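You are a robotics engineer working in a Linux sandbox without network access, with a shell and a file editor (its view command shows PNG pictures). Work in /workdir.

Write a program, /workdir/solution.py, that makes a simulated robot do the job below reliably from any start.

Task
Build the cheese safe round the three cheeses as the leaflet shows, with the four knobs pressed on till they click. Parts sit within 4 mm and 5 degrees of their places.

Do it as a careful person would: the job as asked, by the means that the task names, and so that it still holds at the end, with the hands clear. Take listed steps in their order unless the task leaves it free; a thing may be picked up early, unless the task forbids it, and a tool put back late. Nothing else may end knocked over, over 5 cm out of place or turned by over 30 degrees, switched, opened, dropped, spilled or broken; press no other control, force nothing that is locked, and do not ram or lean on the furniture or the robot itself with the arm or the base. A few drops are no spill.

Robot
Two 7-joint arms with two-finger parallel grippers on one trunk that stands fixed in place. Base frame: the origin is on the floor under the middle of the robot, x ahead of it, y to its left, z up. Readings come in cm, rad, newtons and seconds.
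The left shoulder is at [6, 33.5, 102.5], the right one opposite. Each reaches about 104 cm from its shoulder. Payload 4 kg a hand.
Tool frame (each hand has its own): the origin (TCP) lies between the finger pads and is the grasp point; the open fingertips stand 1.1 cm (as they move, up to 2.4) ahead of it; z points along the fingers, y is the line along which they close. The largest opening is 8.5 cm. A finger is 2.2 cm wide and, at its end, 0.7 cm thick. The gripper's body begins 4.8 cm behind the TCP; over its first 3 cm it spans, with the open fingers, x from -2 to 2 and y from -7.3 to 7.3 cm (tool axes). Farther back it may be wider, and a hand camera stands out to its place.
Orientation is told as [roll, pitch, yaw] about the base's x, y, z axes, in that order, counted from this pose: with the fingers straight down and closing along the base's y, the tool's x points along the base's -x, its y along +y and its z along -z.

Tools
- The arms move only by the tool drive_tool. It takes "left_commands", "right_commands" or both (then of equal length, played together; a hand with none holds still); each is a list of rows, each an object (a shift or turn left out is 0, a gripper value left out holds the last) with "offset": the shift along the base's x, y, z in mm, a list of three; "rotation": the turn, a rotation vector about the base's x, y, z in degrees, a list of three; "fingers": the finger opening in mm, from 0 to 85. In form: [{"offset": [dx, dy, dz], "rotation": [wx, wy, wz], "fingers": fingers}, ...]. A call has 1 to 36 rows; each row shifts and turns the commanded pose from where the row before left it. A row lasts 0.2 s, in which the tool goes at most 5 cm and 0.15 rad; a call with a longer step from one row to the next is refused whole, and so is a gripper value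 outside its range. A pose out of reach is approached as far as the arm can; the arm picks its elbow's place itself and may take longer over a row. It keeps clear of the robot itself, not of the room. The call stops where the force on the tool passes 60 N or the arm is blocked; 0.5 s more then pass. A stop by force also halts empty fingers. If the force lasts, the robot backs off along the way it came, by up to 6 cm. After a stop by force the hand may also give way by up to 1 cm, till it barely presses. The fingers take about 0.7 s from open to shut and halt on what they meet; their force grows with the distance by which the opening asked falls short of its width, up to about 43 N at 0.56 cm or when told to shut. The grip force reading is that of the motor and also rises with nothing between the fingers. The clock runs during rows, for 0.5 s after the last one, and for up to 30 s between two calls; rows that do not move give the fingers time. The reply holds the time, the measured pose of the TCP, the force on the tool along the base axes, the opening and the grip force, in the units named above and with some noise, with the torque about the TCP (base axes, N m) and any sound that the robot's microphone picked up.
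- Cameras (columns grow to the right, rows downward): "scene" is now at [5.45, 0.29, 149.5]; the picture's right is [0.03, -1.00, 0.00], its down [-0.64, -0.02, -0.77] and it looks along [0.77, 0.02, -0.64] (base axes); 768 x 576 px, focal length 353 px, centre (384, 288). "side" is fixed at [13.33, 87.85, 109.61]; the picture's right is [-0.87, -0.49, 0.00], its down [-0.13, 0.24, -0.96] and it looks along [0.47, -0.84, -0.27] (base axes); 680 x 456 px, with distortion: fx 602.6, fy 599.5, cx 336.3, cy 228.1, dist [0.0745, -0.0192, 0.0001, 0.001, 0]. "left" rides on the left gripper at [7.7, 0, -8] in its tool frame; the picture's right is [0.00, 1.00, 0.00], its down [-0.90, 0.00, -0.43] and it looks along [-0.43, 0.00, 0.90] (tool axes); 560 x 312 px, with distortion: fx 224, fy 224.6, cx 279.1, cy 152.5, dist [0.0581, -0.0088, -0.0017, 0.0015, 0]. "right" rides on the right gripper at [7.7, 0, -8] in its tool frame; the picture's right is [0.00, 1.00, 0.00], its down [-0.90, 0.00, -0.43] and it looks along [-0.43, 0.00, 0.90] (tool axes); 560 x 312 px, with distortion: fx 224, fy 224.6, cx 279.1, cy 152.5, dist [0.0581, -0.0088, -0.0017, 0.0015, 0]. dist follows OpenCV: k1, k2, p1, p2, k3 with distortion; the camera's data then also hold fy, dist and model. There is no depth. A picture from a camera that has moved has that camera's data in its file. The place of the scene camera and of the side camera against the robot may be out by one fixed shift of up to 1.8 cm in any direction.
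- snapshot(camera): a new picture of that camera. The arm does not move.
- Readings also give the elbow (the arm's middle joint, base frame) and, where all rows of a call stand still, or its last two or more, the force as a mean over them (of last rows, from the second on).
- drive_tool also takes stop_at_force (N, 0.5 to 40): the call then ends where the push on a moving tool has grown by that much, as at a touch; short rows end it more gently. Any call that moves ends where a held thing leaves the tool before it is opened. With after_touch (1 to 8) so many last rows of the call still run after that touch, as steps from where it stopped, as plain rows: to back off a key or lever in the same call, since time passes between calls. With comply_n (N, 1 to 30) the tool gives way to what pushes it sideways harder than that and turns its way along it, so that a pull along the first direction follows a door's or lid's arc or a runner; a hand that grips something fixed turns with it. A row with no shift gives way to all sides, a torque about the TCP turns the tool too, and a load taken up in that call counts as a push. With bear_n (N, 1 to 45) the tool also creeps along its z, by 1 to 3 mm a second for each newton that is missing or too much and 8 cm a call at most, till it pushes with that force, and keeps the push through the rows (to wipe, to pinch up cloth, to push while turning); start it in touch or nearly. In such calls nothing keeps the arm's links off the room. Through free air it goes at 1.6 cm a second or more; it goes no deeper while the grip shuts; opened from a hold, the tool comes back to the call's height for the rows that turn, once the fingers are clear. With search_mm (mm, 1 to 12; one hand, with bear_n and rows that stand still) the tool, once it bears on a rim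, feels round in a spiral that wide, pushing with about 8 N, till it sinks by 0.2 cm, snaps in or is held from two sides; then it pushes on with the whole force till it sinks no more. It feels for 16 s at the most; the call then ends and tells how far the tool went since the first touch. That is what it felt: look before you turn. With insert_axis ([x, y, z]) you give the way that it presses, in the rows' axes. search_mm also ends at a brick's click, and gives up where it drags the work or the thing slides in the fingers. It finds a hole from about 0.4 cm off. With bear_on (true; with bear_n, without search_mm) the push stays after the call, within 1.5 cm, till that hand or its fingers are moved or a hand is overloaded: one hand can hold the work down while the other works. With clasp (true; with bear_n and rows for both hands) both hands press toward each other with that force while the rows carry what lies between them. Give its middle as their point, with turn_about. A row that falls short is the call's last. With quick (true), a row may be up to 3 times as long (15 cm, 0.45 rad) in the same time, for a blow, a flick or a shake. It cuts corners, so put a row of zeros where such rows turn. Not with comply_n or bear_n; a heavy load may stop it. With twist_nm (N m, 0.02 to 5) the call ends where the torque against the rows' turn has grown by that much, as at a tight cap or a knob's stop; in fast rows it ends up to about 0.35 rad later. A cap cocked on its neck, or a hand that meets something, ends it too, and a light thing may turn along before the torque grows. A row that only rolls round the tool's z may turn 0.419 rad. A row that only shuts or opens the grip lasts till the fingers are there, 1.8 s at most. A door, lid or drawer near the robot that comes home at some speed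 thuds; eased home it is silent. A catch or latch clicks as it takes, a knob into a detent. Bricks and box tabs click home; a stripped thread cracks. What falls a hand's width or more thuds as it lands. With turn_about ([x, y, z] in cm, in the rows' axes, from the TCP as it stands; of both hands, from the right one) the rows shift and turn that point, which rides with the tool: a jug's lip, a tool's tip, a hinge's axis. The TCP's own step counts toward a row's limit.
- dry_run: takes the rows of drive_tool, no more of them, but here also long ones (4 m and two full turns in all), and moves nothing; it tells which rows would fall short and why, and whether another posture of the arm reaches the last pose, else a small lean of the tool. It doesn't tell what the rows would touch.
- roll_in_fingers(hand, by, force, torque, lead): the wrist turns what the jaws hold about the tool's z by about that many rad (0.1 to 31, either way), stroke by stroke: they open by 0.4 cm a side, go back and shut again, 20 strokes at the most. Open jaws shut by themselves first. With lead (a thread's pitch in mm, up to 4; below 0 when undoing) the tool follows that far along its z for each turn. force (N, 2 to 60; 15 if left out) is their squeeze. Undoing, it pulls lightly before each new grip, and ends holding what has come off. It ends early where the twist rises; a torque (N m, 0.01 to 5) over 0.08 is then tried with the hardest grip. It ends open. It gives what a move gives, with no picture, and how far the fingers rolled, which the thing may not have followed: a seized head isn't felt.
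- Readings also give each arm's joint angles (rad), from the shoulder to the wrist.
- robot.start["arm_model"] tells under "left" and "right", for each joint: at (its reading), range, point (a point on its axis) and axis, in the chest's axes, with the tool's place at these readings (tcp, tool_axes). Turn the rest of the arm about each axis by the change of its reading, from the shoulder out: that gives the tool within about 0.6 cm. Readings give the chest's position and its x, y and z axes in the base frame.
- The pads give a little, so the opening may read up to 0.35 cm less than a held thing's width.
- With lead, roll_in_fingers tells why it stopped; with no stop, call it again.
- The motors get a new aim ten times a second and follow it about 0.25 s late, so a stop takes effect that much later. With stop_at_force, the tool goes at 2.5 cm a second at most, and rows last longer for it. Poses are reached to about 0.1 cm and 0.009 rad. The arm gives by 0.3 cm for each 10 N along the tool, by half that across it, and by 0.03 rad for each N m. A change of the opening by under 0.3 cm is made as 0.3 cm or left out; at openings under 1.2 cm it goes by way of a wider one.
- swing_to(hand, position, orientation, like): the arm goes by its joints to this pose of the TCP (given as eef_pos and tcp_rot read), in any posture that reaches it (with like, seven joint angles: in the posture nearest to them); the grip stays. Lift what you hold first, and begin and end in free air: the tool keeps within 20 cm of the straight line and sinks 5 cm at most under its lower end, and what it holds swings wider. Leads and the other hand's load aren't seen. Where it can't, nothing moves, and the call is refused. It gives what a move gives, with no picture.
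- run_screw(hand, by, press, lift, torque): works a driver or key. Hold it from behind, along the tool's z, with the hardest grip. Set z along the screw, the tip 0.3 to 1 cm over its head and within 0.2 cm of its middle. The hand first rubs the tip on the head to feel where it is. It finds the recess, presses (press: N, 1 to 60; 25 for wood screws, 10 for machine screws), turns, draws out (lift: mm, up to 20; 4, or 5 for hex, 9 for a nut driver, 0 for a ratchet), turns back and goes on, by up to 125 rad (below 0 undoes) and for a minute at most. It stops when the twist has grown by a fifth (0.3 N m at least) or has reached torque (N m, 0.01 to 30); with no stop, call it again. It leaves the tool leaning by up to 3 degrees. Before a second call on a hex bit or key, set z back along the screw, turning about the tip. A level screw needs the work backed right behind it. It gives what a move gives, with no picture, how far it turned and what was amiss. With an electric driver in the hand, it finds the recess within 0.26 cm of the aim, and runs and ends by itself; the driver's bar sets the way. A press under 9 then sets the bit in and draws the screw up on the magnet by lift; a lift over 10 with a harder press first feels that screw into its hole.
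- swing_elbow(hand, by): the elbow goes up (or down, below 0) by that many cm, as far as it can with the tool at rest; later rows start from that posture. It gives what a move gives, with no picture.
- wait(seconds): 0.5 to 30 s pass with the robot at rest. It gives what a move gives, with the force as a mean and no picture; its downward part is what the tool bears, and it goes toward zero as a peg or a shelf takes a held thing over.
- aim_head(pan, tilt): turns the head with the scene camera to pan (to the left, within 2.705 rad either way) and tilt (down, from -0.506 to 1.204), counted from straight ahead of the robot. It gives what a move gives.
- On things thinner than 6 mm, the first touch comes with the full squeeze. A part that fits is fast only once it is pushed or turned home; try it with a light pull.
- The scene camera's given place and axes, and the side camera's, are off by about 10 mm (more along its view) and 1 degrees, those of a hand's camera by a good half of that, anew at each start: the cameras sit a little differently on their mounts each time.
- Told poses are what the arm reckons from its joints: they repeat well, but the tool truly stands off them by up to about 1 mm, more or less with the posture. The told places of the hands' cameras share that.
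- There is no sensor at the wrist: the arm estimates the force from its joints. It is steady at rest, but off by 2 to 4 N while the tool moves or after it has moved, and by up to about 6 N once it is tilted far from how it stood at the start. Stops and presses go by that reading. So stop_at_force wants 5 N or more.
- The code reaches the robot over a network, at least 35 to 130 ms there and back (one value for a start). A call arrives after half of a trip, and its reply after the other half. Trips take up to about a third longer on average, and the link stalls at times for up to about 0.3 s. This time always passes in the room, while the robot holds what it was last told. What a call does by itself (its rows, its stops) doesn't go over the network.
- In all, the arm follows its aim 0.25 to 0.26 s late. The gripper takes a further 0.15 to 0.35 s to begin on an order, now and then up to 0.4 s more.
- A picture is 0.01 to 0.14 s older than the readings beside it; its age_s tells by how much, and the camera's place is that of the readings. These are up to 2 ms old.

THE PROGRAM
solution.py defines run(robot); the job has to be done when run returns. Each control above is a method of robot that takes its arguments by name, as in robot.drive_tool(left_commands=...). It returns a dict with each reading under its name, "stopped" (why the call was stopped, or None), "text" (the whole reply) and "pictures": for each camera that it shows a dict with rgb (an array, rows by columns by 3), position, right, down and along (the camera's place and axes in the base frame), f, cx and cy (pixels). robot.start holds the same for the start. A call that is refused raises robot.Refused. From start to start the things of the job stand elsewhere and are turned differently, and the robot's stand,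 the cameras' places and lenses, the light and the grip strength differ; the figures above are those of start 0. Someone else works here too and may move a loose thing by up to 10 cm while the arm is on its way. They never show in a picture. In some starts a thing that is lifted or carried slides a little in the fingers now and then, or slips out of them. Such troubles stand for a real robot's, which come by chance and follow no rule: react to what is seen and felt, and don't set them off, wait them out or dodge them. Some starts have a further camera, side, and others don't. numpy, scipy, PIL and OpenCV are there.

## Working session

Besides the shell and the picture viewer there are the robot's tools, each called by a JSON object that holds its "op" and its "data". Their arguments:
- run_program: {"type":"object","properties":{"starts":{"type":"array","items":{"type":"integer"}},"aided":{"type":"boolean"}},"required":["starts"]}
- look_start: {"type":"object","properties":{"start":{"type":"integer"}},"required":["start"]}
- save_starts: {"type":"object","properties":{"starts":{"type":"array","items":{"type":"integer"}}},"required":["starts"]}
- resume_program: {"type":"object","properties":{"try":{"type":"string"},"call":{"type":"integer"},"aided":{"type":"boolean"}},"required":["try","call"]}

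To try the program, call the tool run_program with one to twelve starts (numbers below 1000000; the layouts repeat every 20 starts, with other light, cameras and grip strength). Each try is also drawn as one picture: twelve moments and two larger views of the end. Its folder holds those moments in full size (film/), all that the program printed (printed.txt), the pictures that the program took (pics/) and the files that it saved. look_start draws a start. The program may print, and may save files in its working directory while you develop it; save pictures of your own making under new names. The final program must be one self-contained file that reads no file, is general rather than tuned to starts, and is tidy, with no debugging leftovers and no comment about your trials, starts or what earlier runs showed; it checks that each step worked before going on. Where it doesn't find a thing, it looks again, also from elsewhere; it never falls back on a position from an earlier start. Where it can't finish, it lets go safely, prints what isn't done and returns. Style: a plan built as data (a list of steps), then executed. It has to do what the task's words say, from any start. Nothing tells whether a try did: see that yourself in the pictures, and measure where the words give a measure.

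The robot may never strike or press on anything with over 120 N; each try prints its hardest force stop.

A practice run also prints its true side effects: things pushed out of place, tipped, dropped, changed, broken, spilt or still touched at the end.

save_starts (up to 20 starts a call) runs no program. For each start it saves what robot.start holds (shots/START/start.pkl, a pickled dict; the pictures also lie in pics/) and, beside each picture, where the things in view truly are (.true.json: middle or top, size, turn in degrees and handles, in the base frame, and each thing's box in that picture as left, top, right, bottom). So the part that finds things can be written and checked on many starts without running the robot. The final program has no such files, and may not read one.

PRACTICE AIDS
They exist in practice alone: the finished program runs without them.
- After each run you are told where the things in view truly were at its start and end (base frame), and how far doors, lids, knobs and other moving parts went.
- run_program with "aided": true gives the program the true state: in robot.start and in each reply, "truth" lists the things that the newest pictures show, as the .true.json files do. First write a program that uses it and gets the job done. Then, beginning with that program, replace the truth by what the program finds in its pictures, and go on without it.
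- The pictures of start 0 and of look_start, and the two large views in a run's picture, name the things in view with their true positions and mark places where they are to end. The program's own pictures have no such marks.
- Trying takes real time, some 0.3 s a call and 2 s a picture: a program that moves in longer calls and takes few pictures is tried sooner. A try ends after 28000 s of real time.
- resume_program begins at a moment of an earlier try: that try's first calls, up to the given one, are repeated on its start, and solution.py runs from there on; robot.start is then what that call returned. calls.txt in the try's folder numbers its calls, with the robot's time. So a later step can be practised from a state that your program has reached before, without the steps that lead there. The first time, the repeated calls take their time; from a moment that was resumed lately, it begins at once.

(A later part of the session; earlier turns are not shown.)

```bash
cd /workdir && cat dev/src/d_vision.py
```

```text
# ---------------------------------------------------------------- seeing

EDGE_ERROR = 0.5    # pixels
FAINT_EDGE = 0.02   # change per pixel, as a share of the brightness
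BEARINGS = 12       # the edge directions that the search tells apart

# The bounds of log(red / green), log(green / blue) and log(brightness / that of the wood in view).
COLOURS = {"dark": ((-9, -9, -9), (9, 9, -0.7)),
           "oak": ((0.2, 0.36, -0.45), (0.45, 0.7, 0.3)),
           "walnut": ((0.25, 0.15, -2.6), (1.0, 0.9, -0.45)),
           "beech": ((0.08, 0.22, -0.7), (0.28, 0.55, 0.45)),
           "ivory": ((0.0, 0.04, 0.15), (0.13, 0.26, 1.0)),
           "green": ((-1.5, -0.1, -2.5), (-0.15, 1.5, 0.1)),
           "brass": ((0.0, 0.75, -1.3), (0.6, 9, 0.4)),
           "white": ((-0.02, -0.02, 0.25), (0.12, 0.13, 1.0)),
           "cream": ((-0.03, 0.14, 0.05), (0.13, 0.42, 0.9)),
           "yellow": ((0.0, 0.55, -0.2), (0.36, 1.4, 0.7)),
           "wax": ((0.8, -9, -9), (9, 0.5, 0.0))}


def sample(image, pixels, outside=0):
    return cv2.remap(image, pixels.astype(np.float32), None, cv2.INTER_LINEAR, borderValue=(outside,) * 3)


class View:
    """One picture and its camera. `blockers` are the (shape, pose) pairs that may hide things."""

    def __init__(self, picture, mount=np.eye(4), blockers=()):
        self.image = picture["rgb"].astype(np.float32)
        self.size = np.array(self.image.shape[1::-1])
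        self.told = shift(*picture["position"])
        self.told[:3, :3] = np.array([picture["right"], picture["down"], picture["along"]]).T
        self.camera = self.told @ mount
        self.focal = np.array([picture["f"], picture.get("fy", picture["f"])])
        self.centre = np.array([picture["cx"], picture["cy"]])
        self.distortion = picture.get("dist", np.zeros(5))
        self.blockers = list(blockers)

    @property
    def eye(self):
        return self.camera[:3, 3]

    @contextmanager
    def among(self, blockers):
        own = self.blockers
        self.blockers = own + list(blockers)
        try:
            yield
        finally:
            self.blockers = own

    def project(self, points, camera=None):
        camera = self.camera if camera is None else camera
        local = (points - camera[:3, 3]) @ camera[:3, :3]
        depth = np.maximum(local[..., 2], 1e-3)
        x, y = local[..., 0] / depth, local[..., 1] / depth
        k1, k2, p1, p2, _ = self.distortion
        r2 = np.minimum(x * x + y * y, 3.0)
        swell = 1 + r2 * (k1 + k2 * r2)
        return np.stack([x * swell + 2 * p1 * x * y + p2 * (r2 + 2 * x * x),
                         y * swell + 2 * p2 * x * y + p1 * (r2 + 2 * y * y)], -1) * self.focal + self.centre

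    def unhidden(self, shape, pose, points):
        """Which of a shape's own points neither it nor anything else hides."""
        clear = ~shape.hides(apply(inverse(pose), self.eye), points, -0.02)
        for other, place in self.blockers:
            local = inverse(place)
            clear &= ~other.hides(apply(local, self.eye), apply(local @ pose, points), 0.12)
        return clear

    def edges(self, shape, pose):
        """The visible edge points of a shape, their pixels and the normals there."""
        points, directions = shape.edges(apply(inverse(pose), self.eye))
        pixels = self.project(apply(pose, points))
        run = self.project(apply(pose, points + 0.05 * directions)) - pixels
        keep = self.unhidden(shape, pose, points) & ((pixels > 3) & (pixels < self.size - 4)).all(1)
        return points[keep], pixels[keep], unit(run[keep]) @ np.array([[0, 1.0], [-1, 0]])

    @cached_property
    def tones(self):
        smooth = cv2.GaussianBlur(self.image, (0, 0), 0.6) + 4
        red, green, blue = np.log(smooth).transpose(2, 0, 1)
        tones = np.dstack([red - green, green - blue, np.log(smooth.mean(2))])
        wood = (tones[..., 0] > 0.08) & (tones[..., 1] > 0.28) & (tones[..., 2] > np.percentile(tones[..., 2], 30))
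        tones[..., 2] -= min(np.median(tones[..., 2][wood]) if wood.any() else 5.0, 5.2)
        return tones

    def likeness(self, colour, points):
        """How well the picture has this colour at these points, from 0 to 1."""
        tones = sample(self.tones, self.project(points), outside=99)
        low, high = COLOURS[colour]
        beyond = (tones - np.clip(tones, low, high)) / (0.05, 0.07, 0.15)
        return np.exp(-0.5 * (beyond ** 2).sum(-1))

    @cached_property
    def edginess(self):
        """For each direction and pixel, how clearly an edge runs there, from 0 to 1."""
        smooth = cv2.GaussianBlur(self.image, (0, 0), 0.7)
        faint = 1.5 * FAINT_EDGE * (np.linalg.norm(cv2.blur(smooth, (5, 5)), axis=2) + 60)
        dx, dy = (cv2.Sobel(smooth, -1, k, 1 - k, scale=1 / 8) for k in (1, 0))
        xx, xy, yy = (cv2.GaussianBlur((a * b).sum(2), (0, 0), 0.8) for a, b in ((dx, dx), (dx, dy), (dy, dy)))
        angles = np.arange(BEARINGS)[:, None, None] * 2 * np.pi / BEARINGS
        across = (xx - yy) * np.cos(angles).astype(np.float32) + 2 * xy * np.sin(angles).astype(np.float32)
        return np.maximum(across, 0) / (xx + yy + faint ** 2)


class Marks:
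    """Where the edges of a shape were found in a view, within `reach` pixels of a pose."""

    def __init__(self, view, shape, pose, reach):
        self.view = view
        self.points, pixels, self.normals = view.edges(shape, pose)
        self.tried = len(pixels)
        offsets, found = self.trace(pixels, reach) if self.tried else (np.zeros(0), np.zeros(0, bool))
        self.places = ((pixels * self.normals).sum(1) + offsets)[found]
        self.points, self.normals = self.points[found], self.normals[found]

    def trace(self, pixels, reach):
        steps = np.arange(-reach - 1.5, reach + 1.6, 0.5)
        across = pixels[:, None] + steps[:, None] * self.normals[:, None]
        sideways = self.normals[:, None, ::-1] * (1, -1)
        colours = sum(sample(self.view.image, across + k * sideways) for k in (-1, 0, 1)) / 3
        slope = np.linalg.norm(colours[:, 4:] - colours[:, :-4], axis=2) / 2
        before, here, after = slope[:, :-2], slope[:, 1:-1], slope[:, 2:]
        steps = steps[3:-3]
        peaks = np.where((here >= before) & (here > after), here, 0)
        best = (peaks * np.exp(-(steps / reach) ** 2)).argmax(1)
        before, here, after, peak = (a[np.arange(len(best)), best] for a in (before, here, after, peaks))
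        between = 0.25 * (before - after) / np.minimum(before - 2 * here + after, -1e-6)
        brightness = np.linalg.norm(colours, axis=2).mean(1) + 60
        return steps[best] + np.clip(between, -0.5, 0.5), peak > FAINT_EDGE * brightness

    def errors(self, pose, camera=None):
        pixels = self.view.project(apply(pose, self.points), camera)
        return ((pixels * self.normals).sum(1) - self.places) / EDGE_ERROR


@dataclass
class Sighting:
    pose: np.ndarray
    support: float      # the share of the expected edges that were found
    spread: np.ndarray


def fit(views, shape, pose, spread, pivot=None, reaches=(4, 3, 2, 2)):
    """Moves a shape onto the edges in the views, by about `spread` in the pivot's frame."""
    pivot = pose if pivot is None else pivot
    local = inverse(pivot) @ pose
    total = np.zeros(6)
    for reach in reaches:
        marks = [Marks(view, shape, pivot @ nudge(total) @ local, reach) for view in views]
        errors = lambda six: np.concatenate([m.errors(pivot @ nudge(six) @ local) for m in marks])
        if sum(len(m.places) for m in marks) < 8:
            return Sighting(pose, 0.0, np.asarray(spread, float))
        total, left = solve(errors, spread, start=total)
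    support = np.exp(-errors(total) ** 2 / 4).sum() / sum(m.tried for m in marks)
    return Sighting(pivot @ nudge(total) @ local, support, left)


def best_fit(view, shape, poses, spread):
    """Fits from each pose, then from beside the best so far, which may have caught on the wrong edges."""
    best = max((fit([view], shape, pose, spread) for pose in poses), key=lambda seen: seen.support)
    for axis, sign in itertools.product((5, 0, 1), (1, -1)):
        if spread[axis]:
            seen = fit([view], shape, best.pose @ nudge(0.6 * sign * np.eye(6)[axis] * spread), spread)
            best = seen if seen.support > best.support + 0.01 else best
    return best


def colour_match(view, shape, pose):
    def share(colour, points, present):
        likeness = view.likeness(colour, apply(pose, points)[None]).mean()
        return likeness if present else 1 - 0.5 * likeness

    telltales = [0.5 + 0.5 * share(*patch) for patch in shape.telltales if view.unhidden(shape, pose, patch[1]).all()]
    return np.prod([share(*patch) for patch in shape.patches]) ** (1 / len(shape.patches)) * np.prod(telltales)


def in_frame(view, shape, pose):
    """The share of a shape's edges that lies inside the picture."""
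    pixels = view.project(apply(pose, shape.edges(apply(inverse(pose), view.eye))[0]))
    return ((pixels > 3) & (pixels < view.size - 4)).all(1).mean()


def search(view, shape, centre, radius, attitudes, count):
    """The likeliest rough poses of a shape that rests in one of the attitudes near the centre."""
    distance = np.linalg.norm(view.eye - centre)
    step = 1.5 * distance / view.focal[0]
    inner = int(radius / step)
    rim = int(max(np.linalg.norm(points, axis=1).max() for _, points, _ in shape.patches) / step) + 1
    ticks = np.arange(-inner - rim, inner + rim + 1) * step
    grid = np.dstack(np.meshgrid(ticks, ticks, 0, indexing="ij")) + centre

    @cache
    def plan(colour, height):
        return view.likeness(colour, grid + (0, 0, height))

    span, found = 2 * inner + 1, []
    for attitude in attitudes:
        colours = 1
        for colour, points, present in shape.patches:
            share = 0
            for x, y, z in apply(attitude, points):
                i, j = rim + round(x / step), rim + round(y / step)
                share += plan(colour, round(z, 1))[i:i + span, j:j + span] / len(points)
            colours *= np.maximum(share if present else 1 - 0.5 * share, 0) ** (1 / len(shape.patches))
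        likely = colours > max(0.5, 0.7 * colours.max())
        places, colours = grid[rim:-rim, rim:-rim][likely], colours[likely]
        tiles = np.round((places - centre)[:, :2] / (0.25 * distance)) @ (1, 1000)
        for tile in np.unique(tiles):
            here = places[tiles == tile]
            scores = edge_match(view, shape, attitude, here) * colours[tiles == tile]
            found += [(scores[k], shift(*here[k]) @ attitude) for k in peaks(scores, here, count)]
    poses = []
    for score, pose in sorted(found, key=lambda entry: -entry[0]):
        if score > 0.1 and all(apart(pose, p) > 1 or np.trace(pose.T[:3, :3] @ p[:3, :3]) < 2.99 for p in poses):
            poses.append(pose)
            if len(poses) == count:
                break
    return poses


def edge_match(view, shape, attitude, places):
    """How well a shape's edges lie on the picture's, at each of some places near each other."""
    points, _, normals = view.edges(shape, shift(*places.mean(0)) @ attitude)
    if len(points) < 8:
        return np.zeros(len(places))
    some = slice(None, None, len(points) // 70 + 1)
    pixels = view.project(places[:, None] + apply(attitude, points[some]))
    column, row = np.clip(pixels.round().astype(int), 0, view.size - 1).transpose(2, 0, 1)
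    bearing = np.round(np.arctan2(normals[some, 1], normals[some, 0]) / np.pi * BEARINGS).astype(int) % BEARINGS
    return view.edginess[bearing, row, column].mean(1)


def peaks(scores, places, count):
    scores = scores.copy()
    while count and scores.max() > 0:
        best = scores.argmax()
        scores[np.linalg.norm(places - places[best], axis=1) < 1] = 0
        count -= 1
        yield best


def overlaps(shape, pose, others):
    """Whether a shape would stand in the place of one of the other (shape, pose) pairs."""
    points = apply(pose, np.concatenate([points for _, points, present in shape.patches if present]))
    return any(other.holds(apply(inverse(place), points), 0.35) for other, place in others)


def judge(view, shape, pose, wobble, is_round):
    """Fits a shape that stands about there, and scores it by its edges and colours."""
    top = apply(pose, shape.patches[0][1]).mean(0)
    seen = fit([view], shape, pose, [0.5, 0.5, 0.1, wobble, wobble, 0 if is_round else 4], shift(*top), (3, 2, 2))
    seen.support *= np.sqrt(colour_match(view, shape, seen.pose)) * min(1, in_frame(view, shape, seen.pose) / 0.85)
    return seen


def detect(view, shape, centre, radius, attitudes, count=1, wobble=0.0, is_round=False, guesses=()):
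    """Searches, fits and ranks: the best distinct sightings of a shape."""
    poses = [*guesses, *search(view, shape, np.asarray(centre, float), radius, attitudes, 6 * count + 12)]
    sightings = [judge(view, shape, pose, wobble, is_round) for pose in poses]
    distinct = []
    for seen in sorted(sightings, key=lambda s: -s.support):
        if not overlaps(shape, seen.pose, [(shape, other.pose) for other in distinct]):
            distinct.append(seen)
    return distinct[:count]


def calibrate(views, shape, poses):
    """How a hand's camera truly sits on its mount, and the pose of the level shape that the views show."""
    marks = [Marks(view, shape, pose, 2) for view, pose in zip(views, poses)]
    guess = shift(*np.mean([pose[:2, 3] for pose in poses], 0), TABLE) @ turn(z=yaw_of(poses[0]))

    def errors(x):
        return np.concatenate([m.errors(shift(*x[12 + 3 * k:15 + 3 * k]) @ guess @ nudge(x[6:12]),
                                        m.view.told @ nudge(x[:6])) for k, m in enumerate(marks)])

    spread = np.array([0.6] * 3 + [0.7] * 3 + [2, 2, 0.05, 0, 0, 3] + [0.025] * (3 * len(views)))
    x = solve(lambda x: errors(x) / 30, spread * 30)[0]
    x = solve(errors, spread, start=x, rounds=8)[0]
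    return nudge(x[:6]), guess @ nudge(x[6:12]), abs(x[12:]).max()
```

```bash
cd /workdir && cat dev/src/e_arm.py dev/hooks.py dev/build.py
```

```text
# ---------------------------------------------------------------- moving

DOWN = turn(x=180)          # fingers down, with the hand's camera on the far side
TOLD_ZERO = turn(y=180)     # the tool's axes where its orientation reads zero
HOME_JOINTS = [0, 0.3, 0, 1.5, 0, 1.35, 0]
WIDE = 8.5
LEG = 9                     # rows between two looks at the elbow


class Trouble(Exception):
    """Something did not work, and may be tried again."""


class Slipped(Trouble):
    """The held part has left the fingers."""


def hand_pose(position, heading=0.0, lean=0.0):
    """Fingers down, the camera toward the heading, and the camera's side raised by the lean."""
    return shift(*position) @ turn(z=heading) @ turn(y=-lean) @ DOWN


def heading_of(pose):
    return yaw_of(pose @ DOWN)


def at_level(pose, z):
    return shift(z=z - pose[2, 3]) @ pose


class Link:
    """The robot and its newest readings."""

    def __init__(self, robot):
        self.robot, self.readings = robot, robot.start
        self.clicks = 0

    def call(self, tool, **arguments):
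        try:
            self.readings = getattr(self.robot, tool)(**arguments)
        except self.robot.Refused as refusal:
            raise Trouble(f"{tool} was refused: {refusal}")
        self.clicks += any(sound in str(self.readings.get("heard")) for sound in ("snap", "click"))
        return self.readings

    def picture(self, camera):
        self.call("wait", seconds=0.5)
        return self.robot.snapshot(camera=camera)["pictures"][camera]


class Arm:
    def __init__(self, link, side):
        self.link, self.side = link, side
        self.outward = 1 if side == "left" else -1
        self.mount = np.eye(4)
        self.grip = None        # the opening and the force with which the fingers took what they hold
        model = link.robot.start["arm_model"][side]
        shoulder, elbow, wrist = np.array(model["point"])[[1, 3, 5]]
        self.shoulder = shoulder + link.readings["chest position"]
        self.upper, self.fore = np.linalg.norm(elbow - shoulder), np.linalg.norm(wrist - elbow)
        self.tool_length = np.linalg.norm(model["tcp"] - wrist)
        self.home = hand_pose(self.shoulder + (32, 8.5 * self.outward, 5.5))

    def reading(self, name):
        return self.link.readings[f"{self.side}_{name}"]

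    @property
    def pose(self):
        pose = shift(*self.reading("eef_pos"))
        pose[:3, :3] = Rotation.from_euler("xyz", self.reading("tcp_rot")).as_matrix()
        return pose @ TOLD_ZERO

    def posture(self, pose):
        """The wrist and the elbow at its highest, counted from the shoulder, with the tool at this pose."""
        wrist = pose[:3, 3] - self.tool_length * pose[:3, 2] - self.shoulder
        span = np.linalg.norm(wrist)
        to_elbow = min(self.upper, (span ** 2 + self.upper ** 2 - self.fore ** 2) / (2 * span))
        upward = unit(np.cross(wrist, np.cross((0, 0, 1), wrist)))
        return wrist, to_elbow * unit(wrist) + np.sqrt(self.upper ** 2 - to_elbow ** 2) * upward

    def slack(self, pose):
        """How far inside the arm's limits a pose lies, in about cm; below 0 it is out of reach."""
        wrist, elbow = self.posture(pose)
        span = np.linalg.norm(wrist)
        stretch = min(self.upper + self.fore - 1.3 - span, span - 26.5)
        if stretch < 0:
            return stretch
        bend = np.degrees(np.arccos(np.clip(unit(wrist - elbow) @ pose[:3, 2], -1, 1)))
        twist = heading_of(pose) - np.degrees(np.arctan2(wrist[1], wrist[0]))
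        return min(stretch, (114 - bend) / 4, (bend - 10) / 4, (155 - abs(twist)) / 8, (170 - abs(heading_of(pose))) / 8)

    def within_reach(self, pose):
        """The pose, drawn level toward the middle of the arm's range as far as it has to be."""
        way = (pose[:3, 3] - self.shoulder) * (1, 1, 0)
        inward = -unit(way) * np.sign(np.linalg.norm(way) - 45)
        tries = [shift(*inward * 0.5 * k) @ pose for k in range(50)]
        return next((p for p in tries if self.slack(p) >= 0), pose)

    def drive(self, rows, **options):
        """Runs the rows, and tells why they were stopped, if they were."""
        for first in range(0, len(rows), 36):
            reply = self.link.call("drive_tool", **{f"{self.side}_commands": rows[first:first + 36]}, **options)
            self.check_grip()
            if reply["stopped"]:
                return reply["stopped"]
        return None

    def check_grip(self):
        """A light grip's force is noisy, so only several low readings count as a loss."""
        if not self.grip:
            return
        width, force = self.grip
        for _ in range(4):
            if self.reading("width") > width - 0.3 and self.reading("grip_force") > 0.25 * force:
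                return
            self.link.call("wait", seconds=0.5)
        self.grip = None
        raise Slipped(f"the {self.side} hand lost its part")

    def rows(self, start, goal, pace):
        """A straight line on which the camera never swings round past the robot's side."""
        swing = heading_of(goal) - heading_of(start)
        tilt = rotation_vector(turn(z=-swing) @ goal @ inverse(start))
        way = goal[:3, 3] - start[:3, 3]
        count = int(max(np.linalg.norm(way) / pace, (abs(swing) + np.linalg.norm(tilt)) / min(8, 5 * pace))) + 1
        turns = [turn(z=swing * k / count) @ turn(*tilt * k / count) for k in range(count + 1)]
        return [{"offset": list(10 * way / count), "rotation": list(rotation_vector(b @ a.T))}
                for a, b in zip(turns, turns[1:])]

    def follow(self, goals, pace=4.0, **options):
        path = [self.pose, *goals]
        return self.drive([row for a, b in zip(path, path[1:]) for row in self.rows(a, b, pace)], **options)

    def go(self, goal, pace=4.0):
        """A straight move through free air. A stop for a part that is in fact still held doesn't end it."""
        for _ in range(10):
            rows = self.rows(self.pose, goal, pace)
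            stopped = self.drive(rows[:LEG])
            if stopped and "held thing" not in stopped:
                break
            if pace > 2:
                self.raise_elbow()
            if not stopped and len(rows) <= LEG:
                break
        miss = np.linalg.norm((goal - self.pose)[:3, 3])
        if stopped or miss > 1.2:
            raise Trouble(f"the {self.side} arm fell {miss:.1f} cm short ({stopped or 'out of reach'})")

    def raise_elbow(self):
        """Left to itself, the elbow drifts out to the side, where a wall may be."""
        off = self.posture(self.pose)[1] + self.shoulder - self.reading("elbow")
        if np.linalg.norm(off) > 10 and off[2] > 1:
            self.link.call("swing_elbow", hand=self.side, by=float(off[2]))

    def rise(self, height):
        """Straight up to the height, from whatever pose."""
        way = height - self.pose[2, 3]
        if way > 0:
            count = int(way / 3) + 1
            self.drive([{"offset": [0, 0, 10 * way / count]}] * count)

    def travel(self, goal, height):
        """Up to the height, across and down."""
        start = self.pose
        if apart(start, goal) > 1.5 or abs(heading_of(goal) - heading_of(start)) > 8:
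            if start[2, 3] < height - 0.3:
                self.go(self.within_reach(at_level(start, height)))
            if goal[2, 3] < height - 0.3:
                self.go(self.within_reach(at_level(goal, height)))
        self.go(goal)

    def settle(self, goal, point, tolerance=0.035):
        """Works off what friction in the joints leaves, till a point of the tool's is over its place."""
        for attempt in range(7):
            error = apply(goal, point) - apply(self.pose, point)
            tilt = rotation_vector(goal @ inverse(self.pose))
            if np.linalg.norm(error[:2]) < tolerance * (1 + attempt / 6) and np.linalg.norm(tilt) < 0.6:
                return
            tilt *= np.linalg.norm(tilt) > 0.3 and attempt < 3 or np.linalg.norm(tilt) >= 0.6
            error -= np.cross(np.radians(tilt), self.pose[:3, :3] @ point)
            self.drive([{"offset": list(10 * (0.9 if attempt == 0 else 0.6) * error), "rotation": list(0.8 * tilt)}])

    def feel(self, goals, force=8.0, pace=0.15):
        """Creeps through the goals, and tells whether something stopped the tool."""
        return bool(self.follow(goals, pace, stop_at_force=force))

    def fingers(self, opening):
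        self.grip = None
        self.drive([{"fingers": 10 * float(np.clip(opening, 0, WIDE))}])

    def squeeze(self, opening):
        """Closes to the opening, and tells the mean force of the grip."""
        self.fingers(opening)
        return np.mean([self.link.call("wait", seconds=0.5)[f"{self.side}_grip_force"] for _ in range(3)])

    def take(self, width):
        """Shuts the fingers on something of this width, and tells whether it is there."""
        force = self.squeeze(0)
        if abs(self.reading("width") - width) < 0.35:
            self.grip = self.reading("width"), force
        return bool(self.grip)

    def take_softly(self, width):
        """Closes a hair farther each time till the pads just press; jaws that stall would bite hard."""
        opening = width - 0.075
        for _ in range(16):
            force = self.squeeze(opening)
            if force > 1:
                self.grip = self.reading("width"), force
                break
            self.fingers(width + 0.7)
            opening -= 0.01 if force > 0.25 else 0.02
        return bool(self.grip)

    def swing_home(self):
        self.link.call("swing_to", hand=self.side, position=list(self.home[:3, 3]), like=HOME_JOINTS,
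                       orientation=list(Rotation.from_matrix((self.home @ TOLD_ZERO)[:3, :3]).as_euler("xyz")))

    def looking_at(self, point, heading, lean, distance):
        """The pose that shows a point in the middle of the picture, under the fingertips."""
        pose = hand_pose(point, heading, lean)
        return self.within_reach(pose @ shift(*-(np.array([7.7, 0, -8]) + distance * unit(np.array([-0.33, 0, 1])))))

    def view(self):
        picture = self.link.picture(self.side)
        self.check_grip()
        return View(picture, self.mount, [(finger_shape(self.reading("width")), self.pose)])



# ======== development hooks (not part of the final program)
import pickle, time, traceback, functools, inspect as _insp
_LOG=open('log.txt','w'); _SN=[]; _ST={'n':0,'step':'','truth':None,'job':None,'t0':time.time()}
np.set_printoptions(precision=2,suppress=True,linewidth=200)
def log(*a): print(*a,file=_LOG,flush=True)
def ps(T): return '(%.2f %.2f %.2f y%.1f t%.1f)'%(*T[:3,3],yaw_of(T),tilt_of(T))
def six(T): return '[%.2f %.2f %.2f | %.1f %.1f %.1f]'%(*T[:3,3],*rotation_vector(T))
_call=Link.call
def _c(self,tool,**a):
    r=_call(self,tool,**a); _ST['n']+=1
    if 'truth' in r: _ST['truth']=r['truth']
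    for h,sg in(('left',1),('right',-1)): _ST['el'+h]=max(_ST.get('el'+h,0),sg*r[h+'_elbow'][1])
    extra={k:v for k,v in r.items() if k not in self.robot.start and 'allow a turn' not in k and 'mean force' not in k and k!='truth'}
    h=a.get('hand') or ('left' if 'left_commands' in a else 'right')
    rows=a.get(h+'_commands',[])
    if r['stopped'] or extra or tool=='swing_elbow' or (tool=='drive_tool' and 'click' in _ST['step'] and r[h+'_force'][2]>6) or 'stop_at_force' in a or 'bear_n' in a or 0:
        log('    #%d'%_ST['n'],'t%.0f'%r['clock'],h[0],{k:v for k,v in a.items() if 'commands' not in k} or rows[0].get('fingers',''),r[h+'_eef_pos'],'F',r[h+'_force'],'w',r[h+'_width'],r[h+'_grip_force'],str(r['stopped'] or '')[:150],str(extra or '')[:260])
    return r
Link.call=_c
def _p(self,camera):
    self.call('wait',seconds=0.5); r=self.robot.snapshot(camera=camera); _ST['n']+=1
    p=r['pictures'][camera]; q=dict(p); job=_ST['job']
    q.update(cam=camera,name=_ST['step'],truth=r.get('truth'),last={k:v for k,v in self.readings.items() if k not in('pictures','truth','text')},
             mount=job.arms[camera].mount if camera in job.arms else np.eye(4),floor=job.floor,call=_ST['n'],
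             loose=[(x.kind.name,x.pose) for x in job.loose],built=[(x.kind.name,x.pose) for x in job.built])
    _SN.append(q); _ST['pic']=len(_SN)-1
    if r.get('truth'): _ST['truth']=r['truth']
    return p
Link.picture=_p
_fit=fit
def fit(*a,**k):
    s=_fit(*a,**k); _ST.setdefault('fits',[]).append(s); return s
def _wrap(cls,name,after):
    f=getattr(cls,name)
    @functools.wraps(f)
    def g(self,*a,**k):
        _ST['fits']=[]; r=f(self,*a,**k); after(self,r,*a,**k); return r
    setattr(cls,name,g)
def _sup(): return ' '.join('%.2f'%s.support for s in sorted(_ST['fits'],key=lambda s:-s.support)[:5])
def _tr(name): return [(t['centre'],t['yaw'],t['tilt']) for t in (_ST['truth'] or []) if name in t['name']]
_wrap(Job,'recognise',lambda s,r,view,kind,*a,**k: log('  p%d'%_ST['pic'],'recognise',kind.name,[ps(x.pose)+'%.2f'%x.support for x in r],'|',_sup()))
_wrap(Job,'see_safe',lambda s,r,*a,**k: log('  p%d'%_ST['pic'],'safe',r,ps(s.floor),_sup(),_tr('floor')))
def _held(s,r,view,kind,ih,*a,**k):
    _SN[-1]['held']=(kind.name,ih,r); log('  p%d'%_ST['pic'],'held',six(inverse(ih)@r),' '.join('%.2f'%x.support for x in _ST['fits']))
_wrap(Job,'see_held',_held)
_wrap(Job,'choose',lambda s,r,*a: log('  choose',ps(r.part.pose),'pick h%.0f lean %.0f pitch %.0f -> h%.0f cost %.1f'%(heading_of(r.tool),tilt_of(r.grip),r.pitch,heading_of(s.floor@r.seat@r.grip),r.cost)))
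_wrap(Job,'inspect',lambda s,r,part,*a: log('  p%d'%_ST['pic'],'inspect',six(r[0]),'%.2f'%r[1],_tr(part.kind.name)))
_wrap(Job,'hints',lambda s,r,*a: log('  p%d'%_ST['pic'],'hints',[x[:2,3].round(0).tolist() for x in r[:8]]))
_sq=Arm.squeeze
def _q(self,o):
    f=_sq(self,o); log('    squeeze #%d %.3f -> w %.2f F %.1f'%(_ST['n'],o,self.reading('width'),f),self.reading('eef_pos')); return f
Arm.squeeze=_q
_set=Arm.settle
def _s(self,goal,point,*a):
    n=_ST['n']; _set(self,goal,point,*a); _ST['n']-n>4 and log('    settle',_ST['n']-n,(apply(self.pose,point)-apply(goal,point)),'J',np.round(self.reading('joint angles'),1))
Arm.settle=_s
_cal=calibrate
def calibrate(*a):
    r=_cal(*a); log('  calibrate',six(r[0]),ps(r[1]),'%.3f'%r[2]); return r
_init=Job.__init__
_STATES=[]
def _i(self,robot):
    st=_ST.get('resume')
    if st: robot.start['arm_model']=st['model']
    _init(self,robot); _ST['job']=self
    if st:
        K={k.name:k for k in PARTS}; _ST['n']=st['n']; self.floor=st['floor']
        self.loose=[Part(K[n],T) for n,T in st['loose']]; self.built=[Part(K[n],T) for n,T in st['built']]
        self.loose=[p for p in self.loose if p.kind.name not in _ST.get('forget',())]
        for h in self.arms: self.arms[h].mount=st['mount'][h]
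        PLAN[:]=PLAN[[s.what for s in PLAN].index(st['what']):]
Job.__init__=_i
def _step(st):
    def act(job,*a):
        _STATES.append(dict(what=st.what,n=_ST['n'],floor=job.floor,loose=[(x.kind.name,x.pose) for x in job.loose],built=[(x.kind.name,x.pose) for x in job.built],mount={h:a.mount for h,a in job.arms.items()},model=job.link.robot.start['arm_model']))
        _ST['step']=st.what; log('== %s  (call %d, %.0f s real)'%(st.what,_ST['n'],time.time()-_ST['t0']))
        try: return getattr(Job,st.action.__name__)(job,*a)
        except Trouble as e: log('  TROUBLE',repr(e)); raise
    return Step(st.what,act,st.arguments)
PLAN=[_step(s) for s in PLAN]
_run=run
def run(robot):
    try: _run(robot)
    except Exception as e: log(traceback.format_exc()); print('EXC',repr(e),_ST['step'])
    finally: pickle.dump(_SN,open('snaps.pkl','wb')); pickle.dump(_STATES,open('states.pkl','wb')); log('elbows',_ST.get('elleft'),_ST.get('elright'),'calls',_ST['n'],'real %.0f'%(time.time()-_ST['t0']))
"""build.py [final] [resume RUN STEP] [extra.py ...]"""
import glob,sys,pickle,base64
args=sys.argv[1:]
s='\n\n'.join(open(f).read().strip('\n')+'\n' for f in sorted(glob.glob('/workdir/dev/src/*.py')))
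if 'final' not in args:
    s+=open('/workdir/dev/hooks.py').read()
    if 'resume' in args:
        k=args.index('resume'); run,step=args[k+1:k+3]; del args[k:k+3]
        folder=sorted(glob.glob(f'/workdir/runs/{run}*'))[0]
        st=[x for x in pickle.load(open(folder+'/states.pkl','rb')) if step in x['what']][0]
        print(folder.split('/')[-1],'call',st['n'],st['what'])
        s+='\n_ST["resume"]=pickle.loads(__import__("base64").b64decode(%r))\n'%base64.b64encode(pickle.dumps(st))
    for f in args: s+='\n'+open(f).read()
open('/workdir/solution.py','w').write(s); compile(s,'solution.py','exec'); print(len(s.splitlines()),'lines')
```

```bash
cd /workdir && cat dev/src/f_job.py
```

```text
# ---------------------------------------------------------------- the job

CLEAR = TABLE + 17.5        # nothing of the job stands higher
SEEN = 0.42                 # the least support that counts as a sighting
LEANS = (0, 5, 10, 15, 20, 25, 30)
ATTEMPTS = 2


@dataclass(eq=False)
class Part:
    kind: Kind
    pose: np.ndarray        # in the base frame while it is loose, in the floor's once it is built in


@dataclass
class Grasp:
    part: Part
    grip: np.ndarray        # the tool in the part's frame
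    seat: np.ndarray        # the part in the floor's frame
    pitch: float            # how far the hand leans off a thin part's plane to reach it
    cost: float = 0.0
    in_hand: np.ndarray = None  # the part in the tool's frame, once it is held

    @property
    def tool(self):
        """The tool as it takes the part, which it draws upright."""
        kind = self.part.kind
        held = apply(self.part.pose, (0, 0, kind.hold))
        upright = shift(*held) @ turn(z=yaw_of(self.part.pose))
        return upright @ turn(y=self.pitch) @ shift(z=-kind.hold) @ self.grip


def attitudes(kind, about=0.0, within=180.0):
    if kind.period == 0:
        return [np.eye(4)]
    half = min(within, kind.period / 2)
    return [turn(z=about + yaw) for yaw in np.arange(-half, half, kind.yaw_step)]


class Job:
    def __init__(self, robot):
        self.link = Link(robot)
        self.arms = {side: Arm(self.link, side) for side in ("left", "right")}
        self.floor = None
        self.loose, self.built = [], []
        self.held = None
        self.clicks_before = 0

    # ---- what is where

    def bodies(self, without=()):
        """The (shape, pose) pairs of all known parts but the floor."""
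        return ([(p.kind.shape, p.pose) for p in self.loose if p not in without] +
                [(p.kind.shape, self.floor @ p.pose) for p in self.built if p not in without])

    def frame(self):
        """The built parts that sit exactly, and so tell where the safe stands."""
        return [p for p in self.built if p.kind in (POST, ROOF)]

    def missing(self, kind):
        return kind.count - sum(p.kind is kind for p in self.loose + self.built)

    def see_part(self, view, part):
        """A close search for a loose part, round where it is thought to be."""
        kind = part.kind
        with view.among(self.bodies([part])):
            found = detect(view, kind.shape, (*part.pose[:2, 3], TRAY), 1.8, attitudes(kind), 1,
                           kind.wobble, kind.period == 0, [part.pose])
        return [seen for seen in found if seen.support > SEEN]

    def recognise(self, view, kind, centre, radius, count):
        """Sightings of loose parts of a kind, near the centre."""
        with view.among(self.bodies()):
            found = detect(view, kind.shape, (*centre[:2], TRAY), radius, attitudes(kind), count,
                           kind.wobble, kind.period == 0)
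        return [seen for rough in found if rough.support > 0.3 for seen in self.see_part(view, Part(kind, rough.pose))]

    def see_safe(self, view, radius=0.0, blockers=(), depth=0.03):
        """Brings the floor's pose up to date from a view, if that shows the safe."""
        frame = self.frame()
        shape = Assembly([(FLOOR.shape, np.eye(4))] + [(p.kind.shape, p.pose) for p in frame])
        with view.among(self.bodies(frame) + list(blockers)):
            starts = [self.floor]
            if radius:
                starts += search(view, shape, self.floor[:3, 3], radius, attitudes(FLOOR, yaw_of(self.floor)), 5)
            seen = best_fit(view, shape, starts, [0.4, 0.4, depth, 0, 0, 1.5])
        if seen.support > SEEN:
            self.floor = at_level(seen.pose, TABLE)
        return seen.support > SEEN

    def hints(self, kinds):
        """Where the head's camera sees parts of these kinds, the likeliest first."""
        view = View(self.link.picture("scene"))
        found = [seen for kind in kinds
                 for seen in detect(view, kind.shape, (60, 0, TABLE if kind is FLOOR else TRAY), 60,
                                    attitudes(kind), kind.count + 1, 0, kind.period == 0)]
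        return [seen.pose for seen in sorted(found, key=lambda s: -s.support) if seen.support > 0.3]

    def lookouts(self, arm, places):
        """Views of the places from high up, each from several sides, then of the rest of the table."""
        sweep = [shift(x, arm.outward * y, TABLE) for y in (5, 35) for x in (42, 62)]
        visited = []
        for place in list(places) + sweep:
            if all(apart(place, other) > 12 for other in visited):
                visited.append(place)
                for heading in (-80 * arm.outward, 0, 70 * arm.outward):
                    pose = arm.looking_at((*place[:2, 3], TRAY + 3), heading, 10, 31)
                    if arm.slack(pose) >= 0:
                        arm.travel(pose, CLEAR + 3)
                        yield arm.view(), place

    def use(self, side):
        """Sends the other arm home, out of the way."""
        for arm in self.arms.values():
            if arm.side != side and apart(arm.pose, arm.home) > 2:
                arm.travel(arm.home, CLEAR + 5)
        return self.arms.get(side)

    # ---- getting ready

    def get_ready(self):
        for arm in sorted(self.arms.values(), key=lambda arm: -arm.outward * arm.pose[1, 3]):
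            arm.rise(arm.home[2, 3] - 3)
            arm.fingers(WIDE)
            arm.swing_home()
        self.link.call("aim_head", pan=0.0, tilt=0.95)

    def find_floor(self, side="right"):
        self.use(None)
        arm = self.arms[side]
        for view, place in self.lookouts(arm, self.hints([FLOOR]) if self.floor is None else [self.floor]):
            known, self.floor = self.floor, shift(*place[:3, 3]) if self.floor is None else self.floor
            if self.see_safe(view, 20, depth=0.6):
                return
            self.floor = known
        raise Trouble("the floor was not found")

    def take_stock(self, side, kinds=PARTS):
        """Finds all loose parts of one hand's afresh."""
        self.use(None)
        kinds = [kind for kind in kinds if kind.hand == side]
        self.loose = [p for p in self.loose if p.kind not in kinds]
        kinds = [kind for kind in kinds if self.missing(kind)]
        hints = self.hints(kinds)
        near = [pose[:3, 3] for pose in hints if apart(pose, hints[0]) < 28 and apart(pose, self.floor) > 14]
        middle = [shift(*(np.min(near, 0) + np.max(near, 0)) / 2)] if near else []
        for view, place in self.lookouts(self.arms[side], middle + hints):
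            for kind in kinds:
                if self.missing(kind):
                    for seen in self.recognise(view, kind, place[:3, 3], 24, kind.count):
                        if self.missing(kind) and not overlaps(kind.shape, seen.pose, self.bodies()):
                            self.loose.append(Part(kind, seen.pose))
            if not any(self.missing(kind) for kind in kinds):
                return
        raise Trouble("not found: " + ", ".join(kind.name for kind in kinds if self.missing(kind)))

    def is_handy(self, floor, most_lean):
        """Whether the arms reach every seat on a floor that stands there."""
        def reaches(kind, seat, grip):
            low, arm = floor @ seat @ grip, self.arms[kind.hand]
            return min(arm.slack(low), arm.slack(at_level(low, CLEAR - 1.5 + grip[2, 3]))) >= 1

        return all(any(reaches(kind, seat, kind.grip(heading, lean))
                       for lean in LEANS if lean <= most_lean for heading in kind.headings)
                   for kind, seat in SEATS.values())

    def room_in_front(self):
        """How far the head's camera sees bare table in front of the floor."""
        self.use(None)
        view = View(self.link.picture("scene"))
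        found = detect(view, FLOOR.shape, self.floor[:3, 3], 5, attitudes(FLOOR, yaw_of(self.floor), 10))
        if not found:
            raise Trouble("the head's camera does not show the floor")
        ways = np.arange(1.5, 20, 0.5)
        strips = np.dstack(np.meshgrid(-9.5 - ways, np.linspace(-10, 10, 11), 0, indexing="ij"))
        tones = sample(view.tones, view.project(apply(found[0].pose, strips)))
        warmth, light = tones[..., :2].sum(2), tones[..., 2] - np.median(tones[:4, :, 2])
        other = (warmth < 0.12) | (light < -0.6) | (warmth < np.median(warmth[:4]) - 0.14) & (light < -0.15)
        return min(ways[other.any(1)], default=ways[-1])

    def draw_floor_near(self):
        """Slides the floor toward the robot, with two fingertips behind it, if the arms can't work over it."""
        arm, start, way = self.arms["right"], self.floor, 0.0
        if self.is_handy(start, 20):
            return
        room = self.room_in_front()
        while way < room - 2.5 and not self.is_handy(start @ shift(-way), 15):
            way += 0.5
        for lean in (15, 20, 25, 30, 35, 40):
            behind = start @ hand_pose((11.3, 0, 1.3), 0, lean) @ shift(z=-pad_reach(WIDE))
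            if arm.slack(shift(z=4) @ behind) > 0:
                break
        arm.travel(shift(z=4) @ behind, CLEAR)
        if not arm.feel([behind], 12, 0.5):
            arm.feel([start @ shift(-way - 0.9) @ inverse(start) @ behind], 25, 0.5)
        arm.go(start @ shift(0.6, 0, 4) @ inverse(start) @ arm.pose)
        self.floor = start @ shift(-way)
        arm.travel(arm.looking_at(self.floor[:3, 3], 0, 10, 28), CLEAR)
        if not self.see_safe(arm.view(), 12, depth=0.6):
            self.find_floor()

    def calibrate_camera(self, side):
        arm = self.use(side)
        views, poses = [], []
        for heading, lean in ((-100, 0), (-50, 20), (0, 0), (10, 30), (60, -10), (110, 10)):
            arm.travel(arm.looking_at(apply(self.floor, (0, 0, FLOOR_HEIGHT)), -heading * arm.outward, lean, 23), CLEAR + 1)
            view = arm.view()
            before = self.floor
            if not self.see_safe(view, 12, depth=0.6):
                continue
            if apart(before, self.floor) > 3:
                views, poses = [], []
            views.append(view)
            poses.append(fit([view], FLOOR.shape, self.floor, [1, 1, 1, 1, 1, 2]).pose)
        if len(views) < 4:
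            raise Trouble("the floor was not seen from enough sides")
        mount, floor, unexplained = calibrate(views, FLOOR.shape, poses)
        if unexplained > 0.15:
            raise Trouble("the views of the floor disagree")
        arm.mount, self.floor = mount, at_level(floor, TABLE)

    # ---- building a part in

    def carry_height(self, grip):
        tallest = max([TABLE + 15] + [pose[2, 3] + shape.height for shape, pose in self.bodies()])
        return tallest + 0.8 + grip[2, 3]

    def grasps(self, part, seat):
        """The ways of taking a part that the arm reaches at both ends, without the hand meeting anything."""
        kind, arm = part.kind, self.arms[part.kind.hand]
        hand = hand_points(kind.width + kind.play)
        tight = hand_points(kind.width + 0.8)
        others = self.bodies([part])

        def is_free(tool, points, margin):
            points = apply(tool, points)
            return not any(shape.holds(apply(inverse(pose), points), margin) for shape, pose in others
                           if apart(pose, tool) < 25)

        pitches = (0, 3, -3, 6, -6, 9, -9) if kind in (PANEL, DOOR) else (0,)
        options = []
        for heading, lean, again, pitch in itertools.product(kind.headings, LEANS, kind.ways, pitches):
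            grip = kind.grip(heading, lean)
            grasp = Grasp(part, grip, seat @ turn(z=again), pitch)
            taking, leaving = grasp.tool, self.floor @ grasp.seat @ grip
            slack = min(arm.slack(pose) for pose in (
                taking, shift(z=max(kind.stands, 3)) @ taking, leaving, at_level(leaving, self.carry_height(grip))))
            grasp.cost = lean / 5 + abs(pitch) + 2 * max(0, 2 - slack) + abs(heading_of(leaving) - heading_of(taking)) / 400
            if slack >= 0:
                options.append((grasp, taking, leaving))
        for margin, penalty in ((0.4, 0), (0.15, 3)):
            for grasp, taking, leaving in sorted(options, key=lambda option: option[0].cost):
                if is_free(taking, hand, margin) and is_free(leaving, tight, margin):
                    grasp.cost += penalty
                    yield grasp

    def choose(self, kind, seat):
        best = [next(self.grasps(part, seat), None) for part in self.loose if part.kind is kind]
        best = [grasp for grasp in best if grasp]
        if not best:
            raise Trouble(f"there is no way to take the {kind.name} to its place")
        return min(best, key=lambda grasp: grasp.cost + apart(grasp.part.pose, self.floor) / 100)

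    def approach(self, kind, seat):
        """Goes over a part and looks, till it is where the grasp expects it."""
        arm = self.use(kind.hand)
        for _ in range(5):
            if self.missing(kind):
                self.take_stock(kind.hand)
            grasp = self.choose(kind, seat)
            part, expected = grasp.part, grasp.tool
            arm.fingers(kind.width + kind.play)
            arm.travel(arm.within_reach(shift(z=kind.shape.height - kind.hold + kind.bite + 4.5) @ expected), CLEAR + 2)
            found = self.see_part(arm.view(), part)
            if not found:
                self.loose.remove(part)
                continue
            part.pose = aligned(found[0].pose, part.pose, kind.period)
            if apart(expected, grasp.tool) < 1 and abs(wrap(heading_of(expected) - heading_of(grasp.tool))) < 10:
                return grasp
        raise Trouble(f"the {kind.name} is not where it was seen")

    def pick(self, grasp):
        kind, arm, tool = grasp.part.kind, self.arms[grasp.part.kind.hand], grasp.tool
        over = shift(z=kind.shape.height - kind.hold + kind.bite + 0.6) @ tool
        arm.go(over)
        arm.settle(over, (0, 0, 2), 0.08)
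        if arm.feel([tool], 12, 0.4):
            arm.go(over)
            raise Trouble(f"the fingers met something on their way to the {kind.name}")
        arm.settle(tool, (0, 0, 2), 0.06)
        self.loose.remove(grasp.part)
        if not (arm.take_softly if kind.soft else arm.take)(kind.width):
            arm.fingers(kind.width + kind.play)
            arm.go(over)
            raise Trouble(f"the fingers missed the {kind.name}")
        self.held = grasp
        grasp.in_hand = shift(*apply(inverse(arm.pose), tool[:3, 3]) * (1, 0, 1)) @ inverse(grasp.grip)
        arm.go(shift(z=max(kind.stands, 1)) @ arm.pose, 0.8)

    def see_held(self, view, kind, in_hand):
        """The held part's pose in the tool's frame, as the view shows it; it may have slid down."""
        tool = self.arms[kind.hand].pose
        pivot = tool @ shift(z=pad_reach(kind.width) - kind.bite)
        depth, slides = (0, (0,)) if kind.soft else (0.12, (0, 0.3, 0.6, 1.0))
        spread = [0.2, 0.04, depth, 0.3, 1.0 * (kind.period > 0), 0.3 * (kind.period > 0)]
        tries = [fit([view], kind.shape, shift(z=-slide) @ tool @ in_hand, spread, pivot) for slide in slides]
        tries[0].support += 0.04
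        seen = max(tries, key=lambda s: s.support)
        return inverse(tool) @ seen.pose if seen.support > 0.3 else in_hand

    def line_up(self, grasp):
        """Carries the part to the safe, and measures both in one picture."""
        kind, arm = grasp.part.kind, self.arms[grasp.part.kind.hand]
        sure = apart(arm.pose, self.floor @ grasp.seat @ grasp.grip) < 1
        for radius in (0, 0, 3, 14, 14):
            entry = shift(z=kind.entry) @ self.floor @ grasp.seat @ grasp.grip
            toward, sideways, up = kind.glance
            side = min((1, -1), key=lambda s: apart(entry @ shift(y=s * sideways), shift(*arm.shoulder)))
            stand = hand_pose(entry[:3, 3], heading_of(entry)) @ shift(toward, side * sideways, -up)
            stand = shift(*(stand - entry)[:3, 3]) @ entry
            height = self.carry_height(inverse(grasp.in_hand))
            low = stand[2, 3] < height - 2
            arm.travel(arm.within_reach(at_level(stand, max(height, stand[2, 3])) if not (sure and low) else stand), height)
            view = arm.view()
            grasp.in_hand = self.see_held(view, kind, grasp.in_hand)
            before = self.floor
            seen = self.see_safe(view, radius, [(kind.shape, arm.pose @ grasp.in_hand)])
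            if seen and (sure or not low) and apart(before, self.floor) < 0.8:
                return
            sure = seen and apart(before, self.floor) < 0.8
        raise Trouble("the safe is not where it was seen")

    def lower(self, grasp, seated):
        """Lowers the held part till it is seated, and tells whether it got there."""
        kind, arm = grasp.part.kind, self.arms[grasp.part.kind.hand]
        over = shift(z=kind.entry + 0.5) @ seated
        arm.go(at_level(over, max(arm.pose[2, 3], over[2, 3])))
        arm.go(over, 1.5)
        arm.settle(over, grasp.in_hand[:3, 3])
        for _ in range(3):
            if arm.pose[2, 3] > seated[2, 3] + kind.entry - 0.35 and kind.entry > 1:
                arm.feel([shift(z=kind.entry - 0.6) @ seated], 7, 0.1)
                if arm.pose[2, 3] > seated[2, 3] + kind.entry - 0.35:
                    break
            arm.feel([shift(z=-0.1) @ seated], 8, 0.3 if kind.entry > 3 else 0.15)
            if arm.pose[2, 3] < seated[2, 3] + 0.3:
                return True
        arm.go(at_level(arm.pose, over[2, 3] + 0.5), 1)
        return False

    def put_in(self, grasp):
        for dx, dy in ((0, 0), (0, 0), (0.12, 0), (-0.12, 0), (0, 0.12), (0, -0.12)):
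            self.line_up(grasp)
            if self.lower(grasp, self.floor @ grasp.seat @ inverse(grasp.in_hand) @ shift(dx, dy)):
                return
        raise Trouble(f"the {grasp.part.kind.name} would not go in")

    def let_go(self, grasp):
        kind, arm = grasp.part.kind, self.arms[grasp.part.kind.hand]
        arm.fingers(kind.width + 0.8)
        self.held = None
        arm.go(shift(z=kind.shape.height - kind.hold + kind.bite + 1) @ arm.pose, 1.5)

    def inspect(self, part):
        """How far a built part stands off its seat, in cm and degrees."""
        kind, arm = part.kind, self.arms[part.kind.hand]
        arm.go(arm.within_reach(at_level(arm.pose, max(arm.pose[2, 3] + 3, CLEAR + 2))))
        arm.fingers(WIDE)
        view = arm.view()
        self.see_safe(view, 1)
        with view.among(self.bodies([part]) + [(FLOOR.shape, self.floor)]):
            seen = fit([view], kind.shape, self.floor @ part.pose, [0.3, 0.3, 0.15, 1, 1, 3 * (kind.period > 0)])
        return inverse(self.floor @ part.pose) @ seen.pose, seen.support

    def build_in(self, kind, seat):
        if self.held is None:
            self.pick(self.approach(kind, seat))
        grasp = self.held
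        self.clicks_before = self.link.clicks
        self.put_in(grasp)
        self.let_go(grasp)
        part = Part(kind, grasp.seat)
        self.built.append(part)
        self.inspect(part)

    def press_home(self):
        """Presses the newest knob with the shut fingertips till it clicks."""
        arm, knob = self.arms[KNOB.hand], self.built[-1]
        if self.link.clicks > self.clicks_before:
            return
        top = apply(self.floor @ knob.pose, (0, 0, KNOB.shape.height))
        touches = [hand_pose(top, yaw_of(self.floor), lean) @ shift(z=-pad_reach(0)) for lean in LEANS]
        touch = next((pose for pose in touches if arm.slack(shift(z=3) @ pose) > 0.5), touches[-1])
        arm.travel(shift(z=3) @ touch, touch[2, 3] + 3)
        arm.fingers(0)
        arm.go(shift(z=0.6) @ touch, 1.5)
        arm.settle(shift(z=0.6) @ touch, (0, 0, pad_reach(0)), 0.08)
        rest = arm.reading("force")[2]
        for _ in range(25):
            drift = (touch - arm.pose)[:2, 3]
            arm.drive([{"offset": [*(3 * drift), -1.5]}] * 2)
            if self.link.clicks > self.clicks_before or arm.reading("force")[2] - rest > 38 or arm.pose[2, 3] < touch[2, 3] - 0.7:
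                break
        for _ in range(25):
            if arm.pose[2, 3] > touch[2, 3] + 0.3:
                break
            drift = (touch - arm.pose)[:2, 3]
            arm.drive([{"offset": [*(2 * drift), 2.5]}] * 3)
        arm.rise(touch[2, 3] + 3)
        if self.link.clicks == self.clicks_before:
            raise Trouble("the knob did not click")

    def recover(self, trouble):
        """Brings the hands up, ready for another go."""
        if isinstance(trouble, Slipped):
            self.held = None
            self.use(None)
            self.link.picture('scene')
            raise RuntimeError('slip')
        for arm in self.arms.values():
            if not arm.grip:
                arm.rise(CLEAR + 3)
                arm.fingers(WIDE)


def aligned(pose, like, period):
    """Of the poses that look the same, the one turned most nearly like another."""
    off = yaw_of(pose) - yaw_of(like)
    return pose @ turn(z=(wrap(off, period) if period else 0) - off)


@dataclass(frozen=True)
class Step:
    what: str
    action: callable
    arguments: tuple = ()


def seat(kind, x, y, z, yaw=0.0):
    return kind, shift(x, y, z) @ turn(z=yaw)


def build(*names):
    return [Step(f"put in the {name}", Job.build_in, SEATS[name]) for name in names]


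def fasten(*names):
    return [step for name in names for step in (*build(name), Step(f"click the {name} home", Job.press_home))]


POST_FOOT = FLOOR_HEIGHT - TENON
ROOF_FOOT = POST_FOOT + POST_TOP
KNOB_FOOT = ROOF_FOOT + ROOF_THICKNESS + 0.1

# Where the leaflet shows each part, in the floor's frame.
SEATS = {"back left post": seat(POST, 7.2, 7.2, POST_FOOT, 0),
         "back right post": seat(POST, 7.2, -7.2, POST_FOOT, -90),
         "front left post": seat(POST, -7.2, 7.2, POST_FOOT, 90),
         "front right post": seat(POST, -7.2, -7.2, POST_FOOT, 180),
         "camembert": seat(CAMEMBERT, 2.4, 2.8, FLOOR_HEIGHT),
         "blue cheese wedge": seat(WEDGE, 2.4, -3.4, FLOOR_HEIGHT),
         "gouda block": seat(GOUDA, -3.4, 0, FLOOR_HEIGHT, -90),
         "left panel": seat(PANEL, 0, 7.2, FLOOR_HEIGHT, 90),
         "back panel": seat(PANEL, 7.2, 0, FLOOR_HEIGHT),
         "right panel": seat(PANEL, 0, -7.2, FLOOR_HEIGHT, 90),
         "roof": seat(ROOF, 0, 0, ROOF_FOOT),
         "door": seat(DOOR, -7.2, 0, FLOOR_HEIGHT),
         "back left knob": seat(KNOB, 7.8, 7.8, KNOB_FOOT),
         "back right knob": seat(KNOB, 7.8, -7.8, KNOB_FOOT),
         "front left knob": seat(KNOB, -7.8, 7.8, KNOB_FOOT),
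         "front right knob": seat(KNOB, -7.8, -7.8, KNOB_FOOT)}

PLAN = [
    Step("move the arms aside", Job.get_ready),
    Step("find the floor", Job.find_floor),
    Step("bring the floor within reach", Job.draw_floor_near),
    Step("calibrate the left camera", Job.calibrate_camera, ("left",)),
    Step("calibrate the right camera", Job.calibrate_camera, ("right",)),
    Step("find the posts, panels, door and knobs", Job.take_stock, ("right",)),
    *build("back left post", "back right post", "front left post", "front right post"),
    Step("find the cheeses and the roof", Job.take_stock, ("left",)),
    *build("camembert", "blue cheese wedge", "gouda block"),
    *build("left panel", "back panel", "right panel"),
    *build("roof", "door"),
    *fasten("back left knob", "back right knob", "front left knob", "front right knob"),
    Step("take the hands clear", Job.use, (None,)),
]


def run(robot):
    job = Job(robot)
    for number, step in enumerate(PLAN):
        for attempt in range(ATTEMPTS):
            try:
                step.action(job, *step.arguments)
                break
            except Trouble as trouble:
                last = trouble
                job.recover(trouble)
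        else:
            print(f"Stopped: {last}. Not done: " + "; ".join(s.what for s in PLAN[number:]))
            return
    print("The cheese safe is built.")
```

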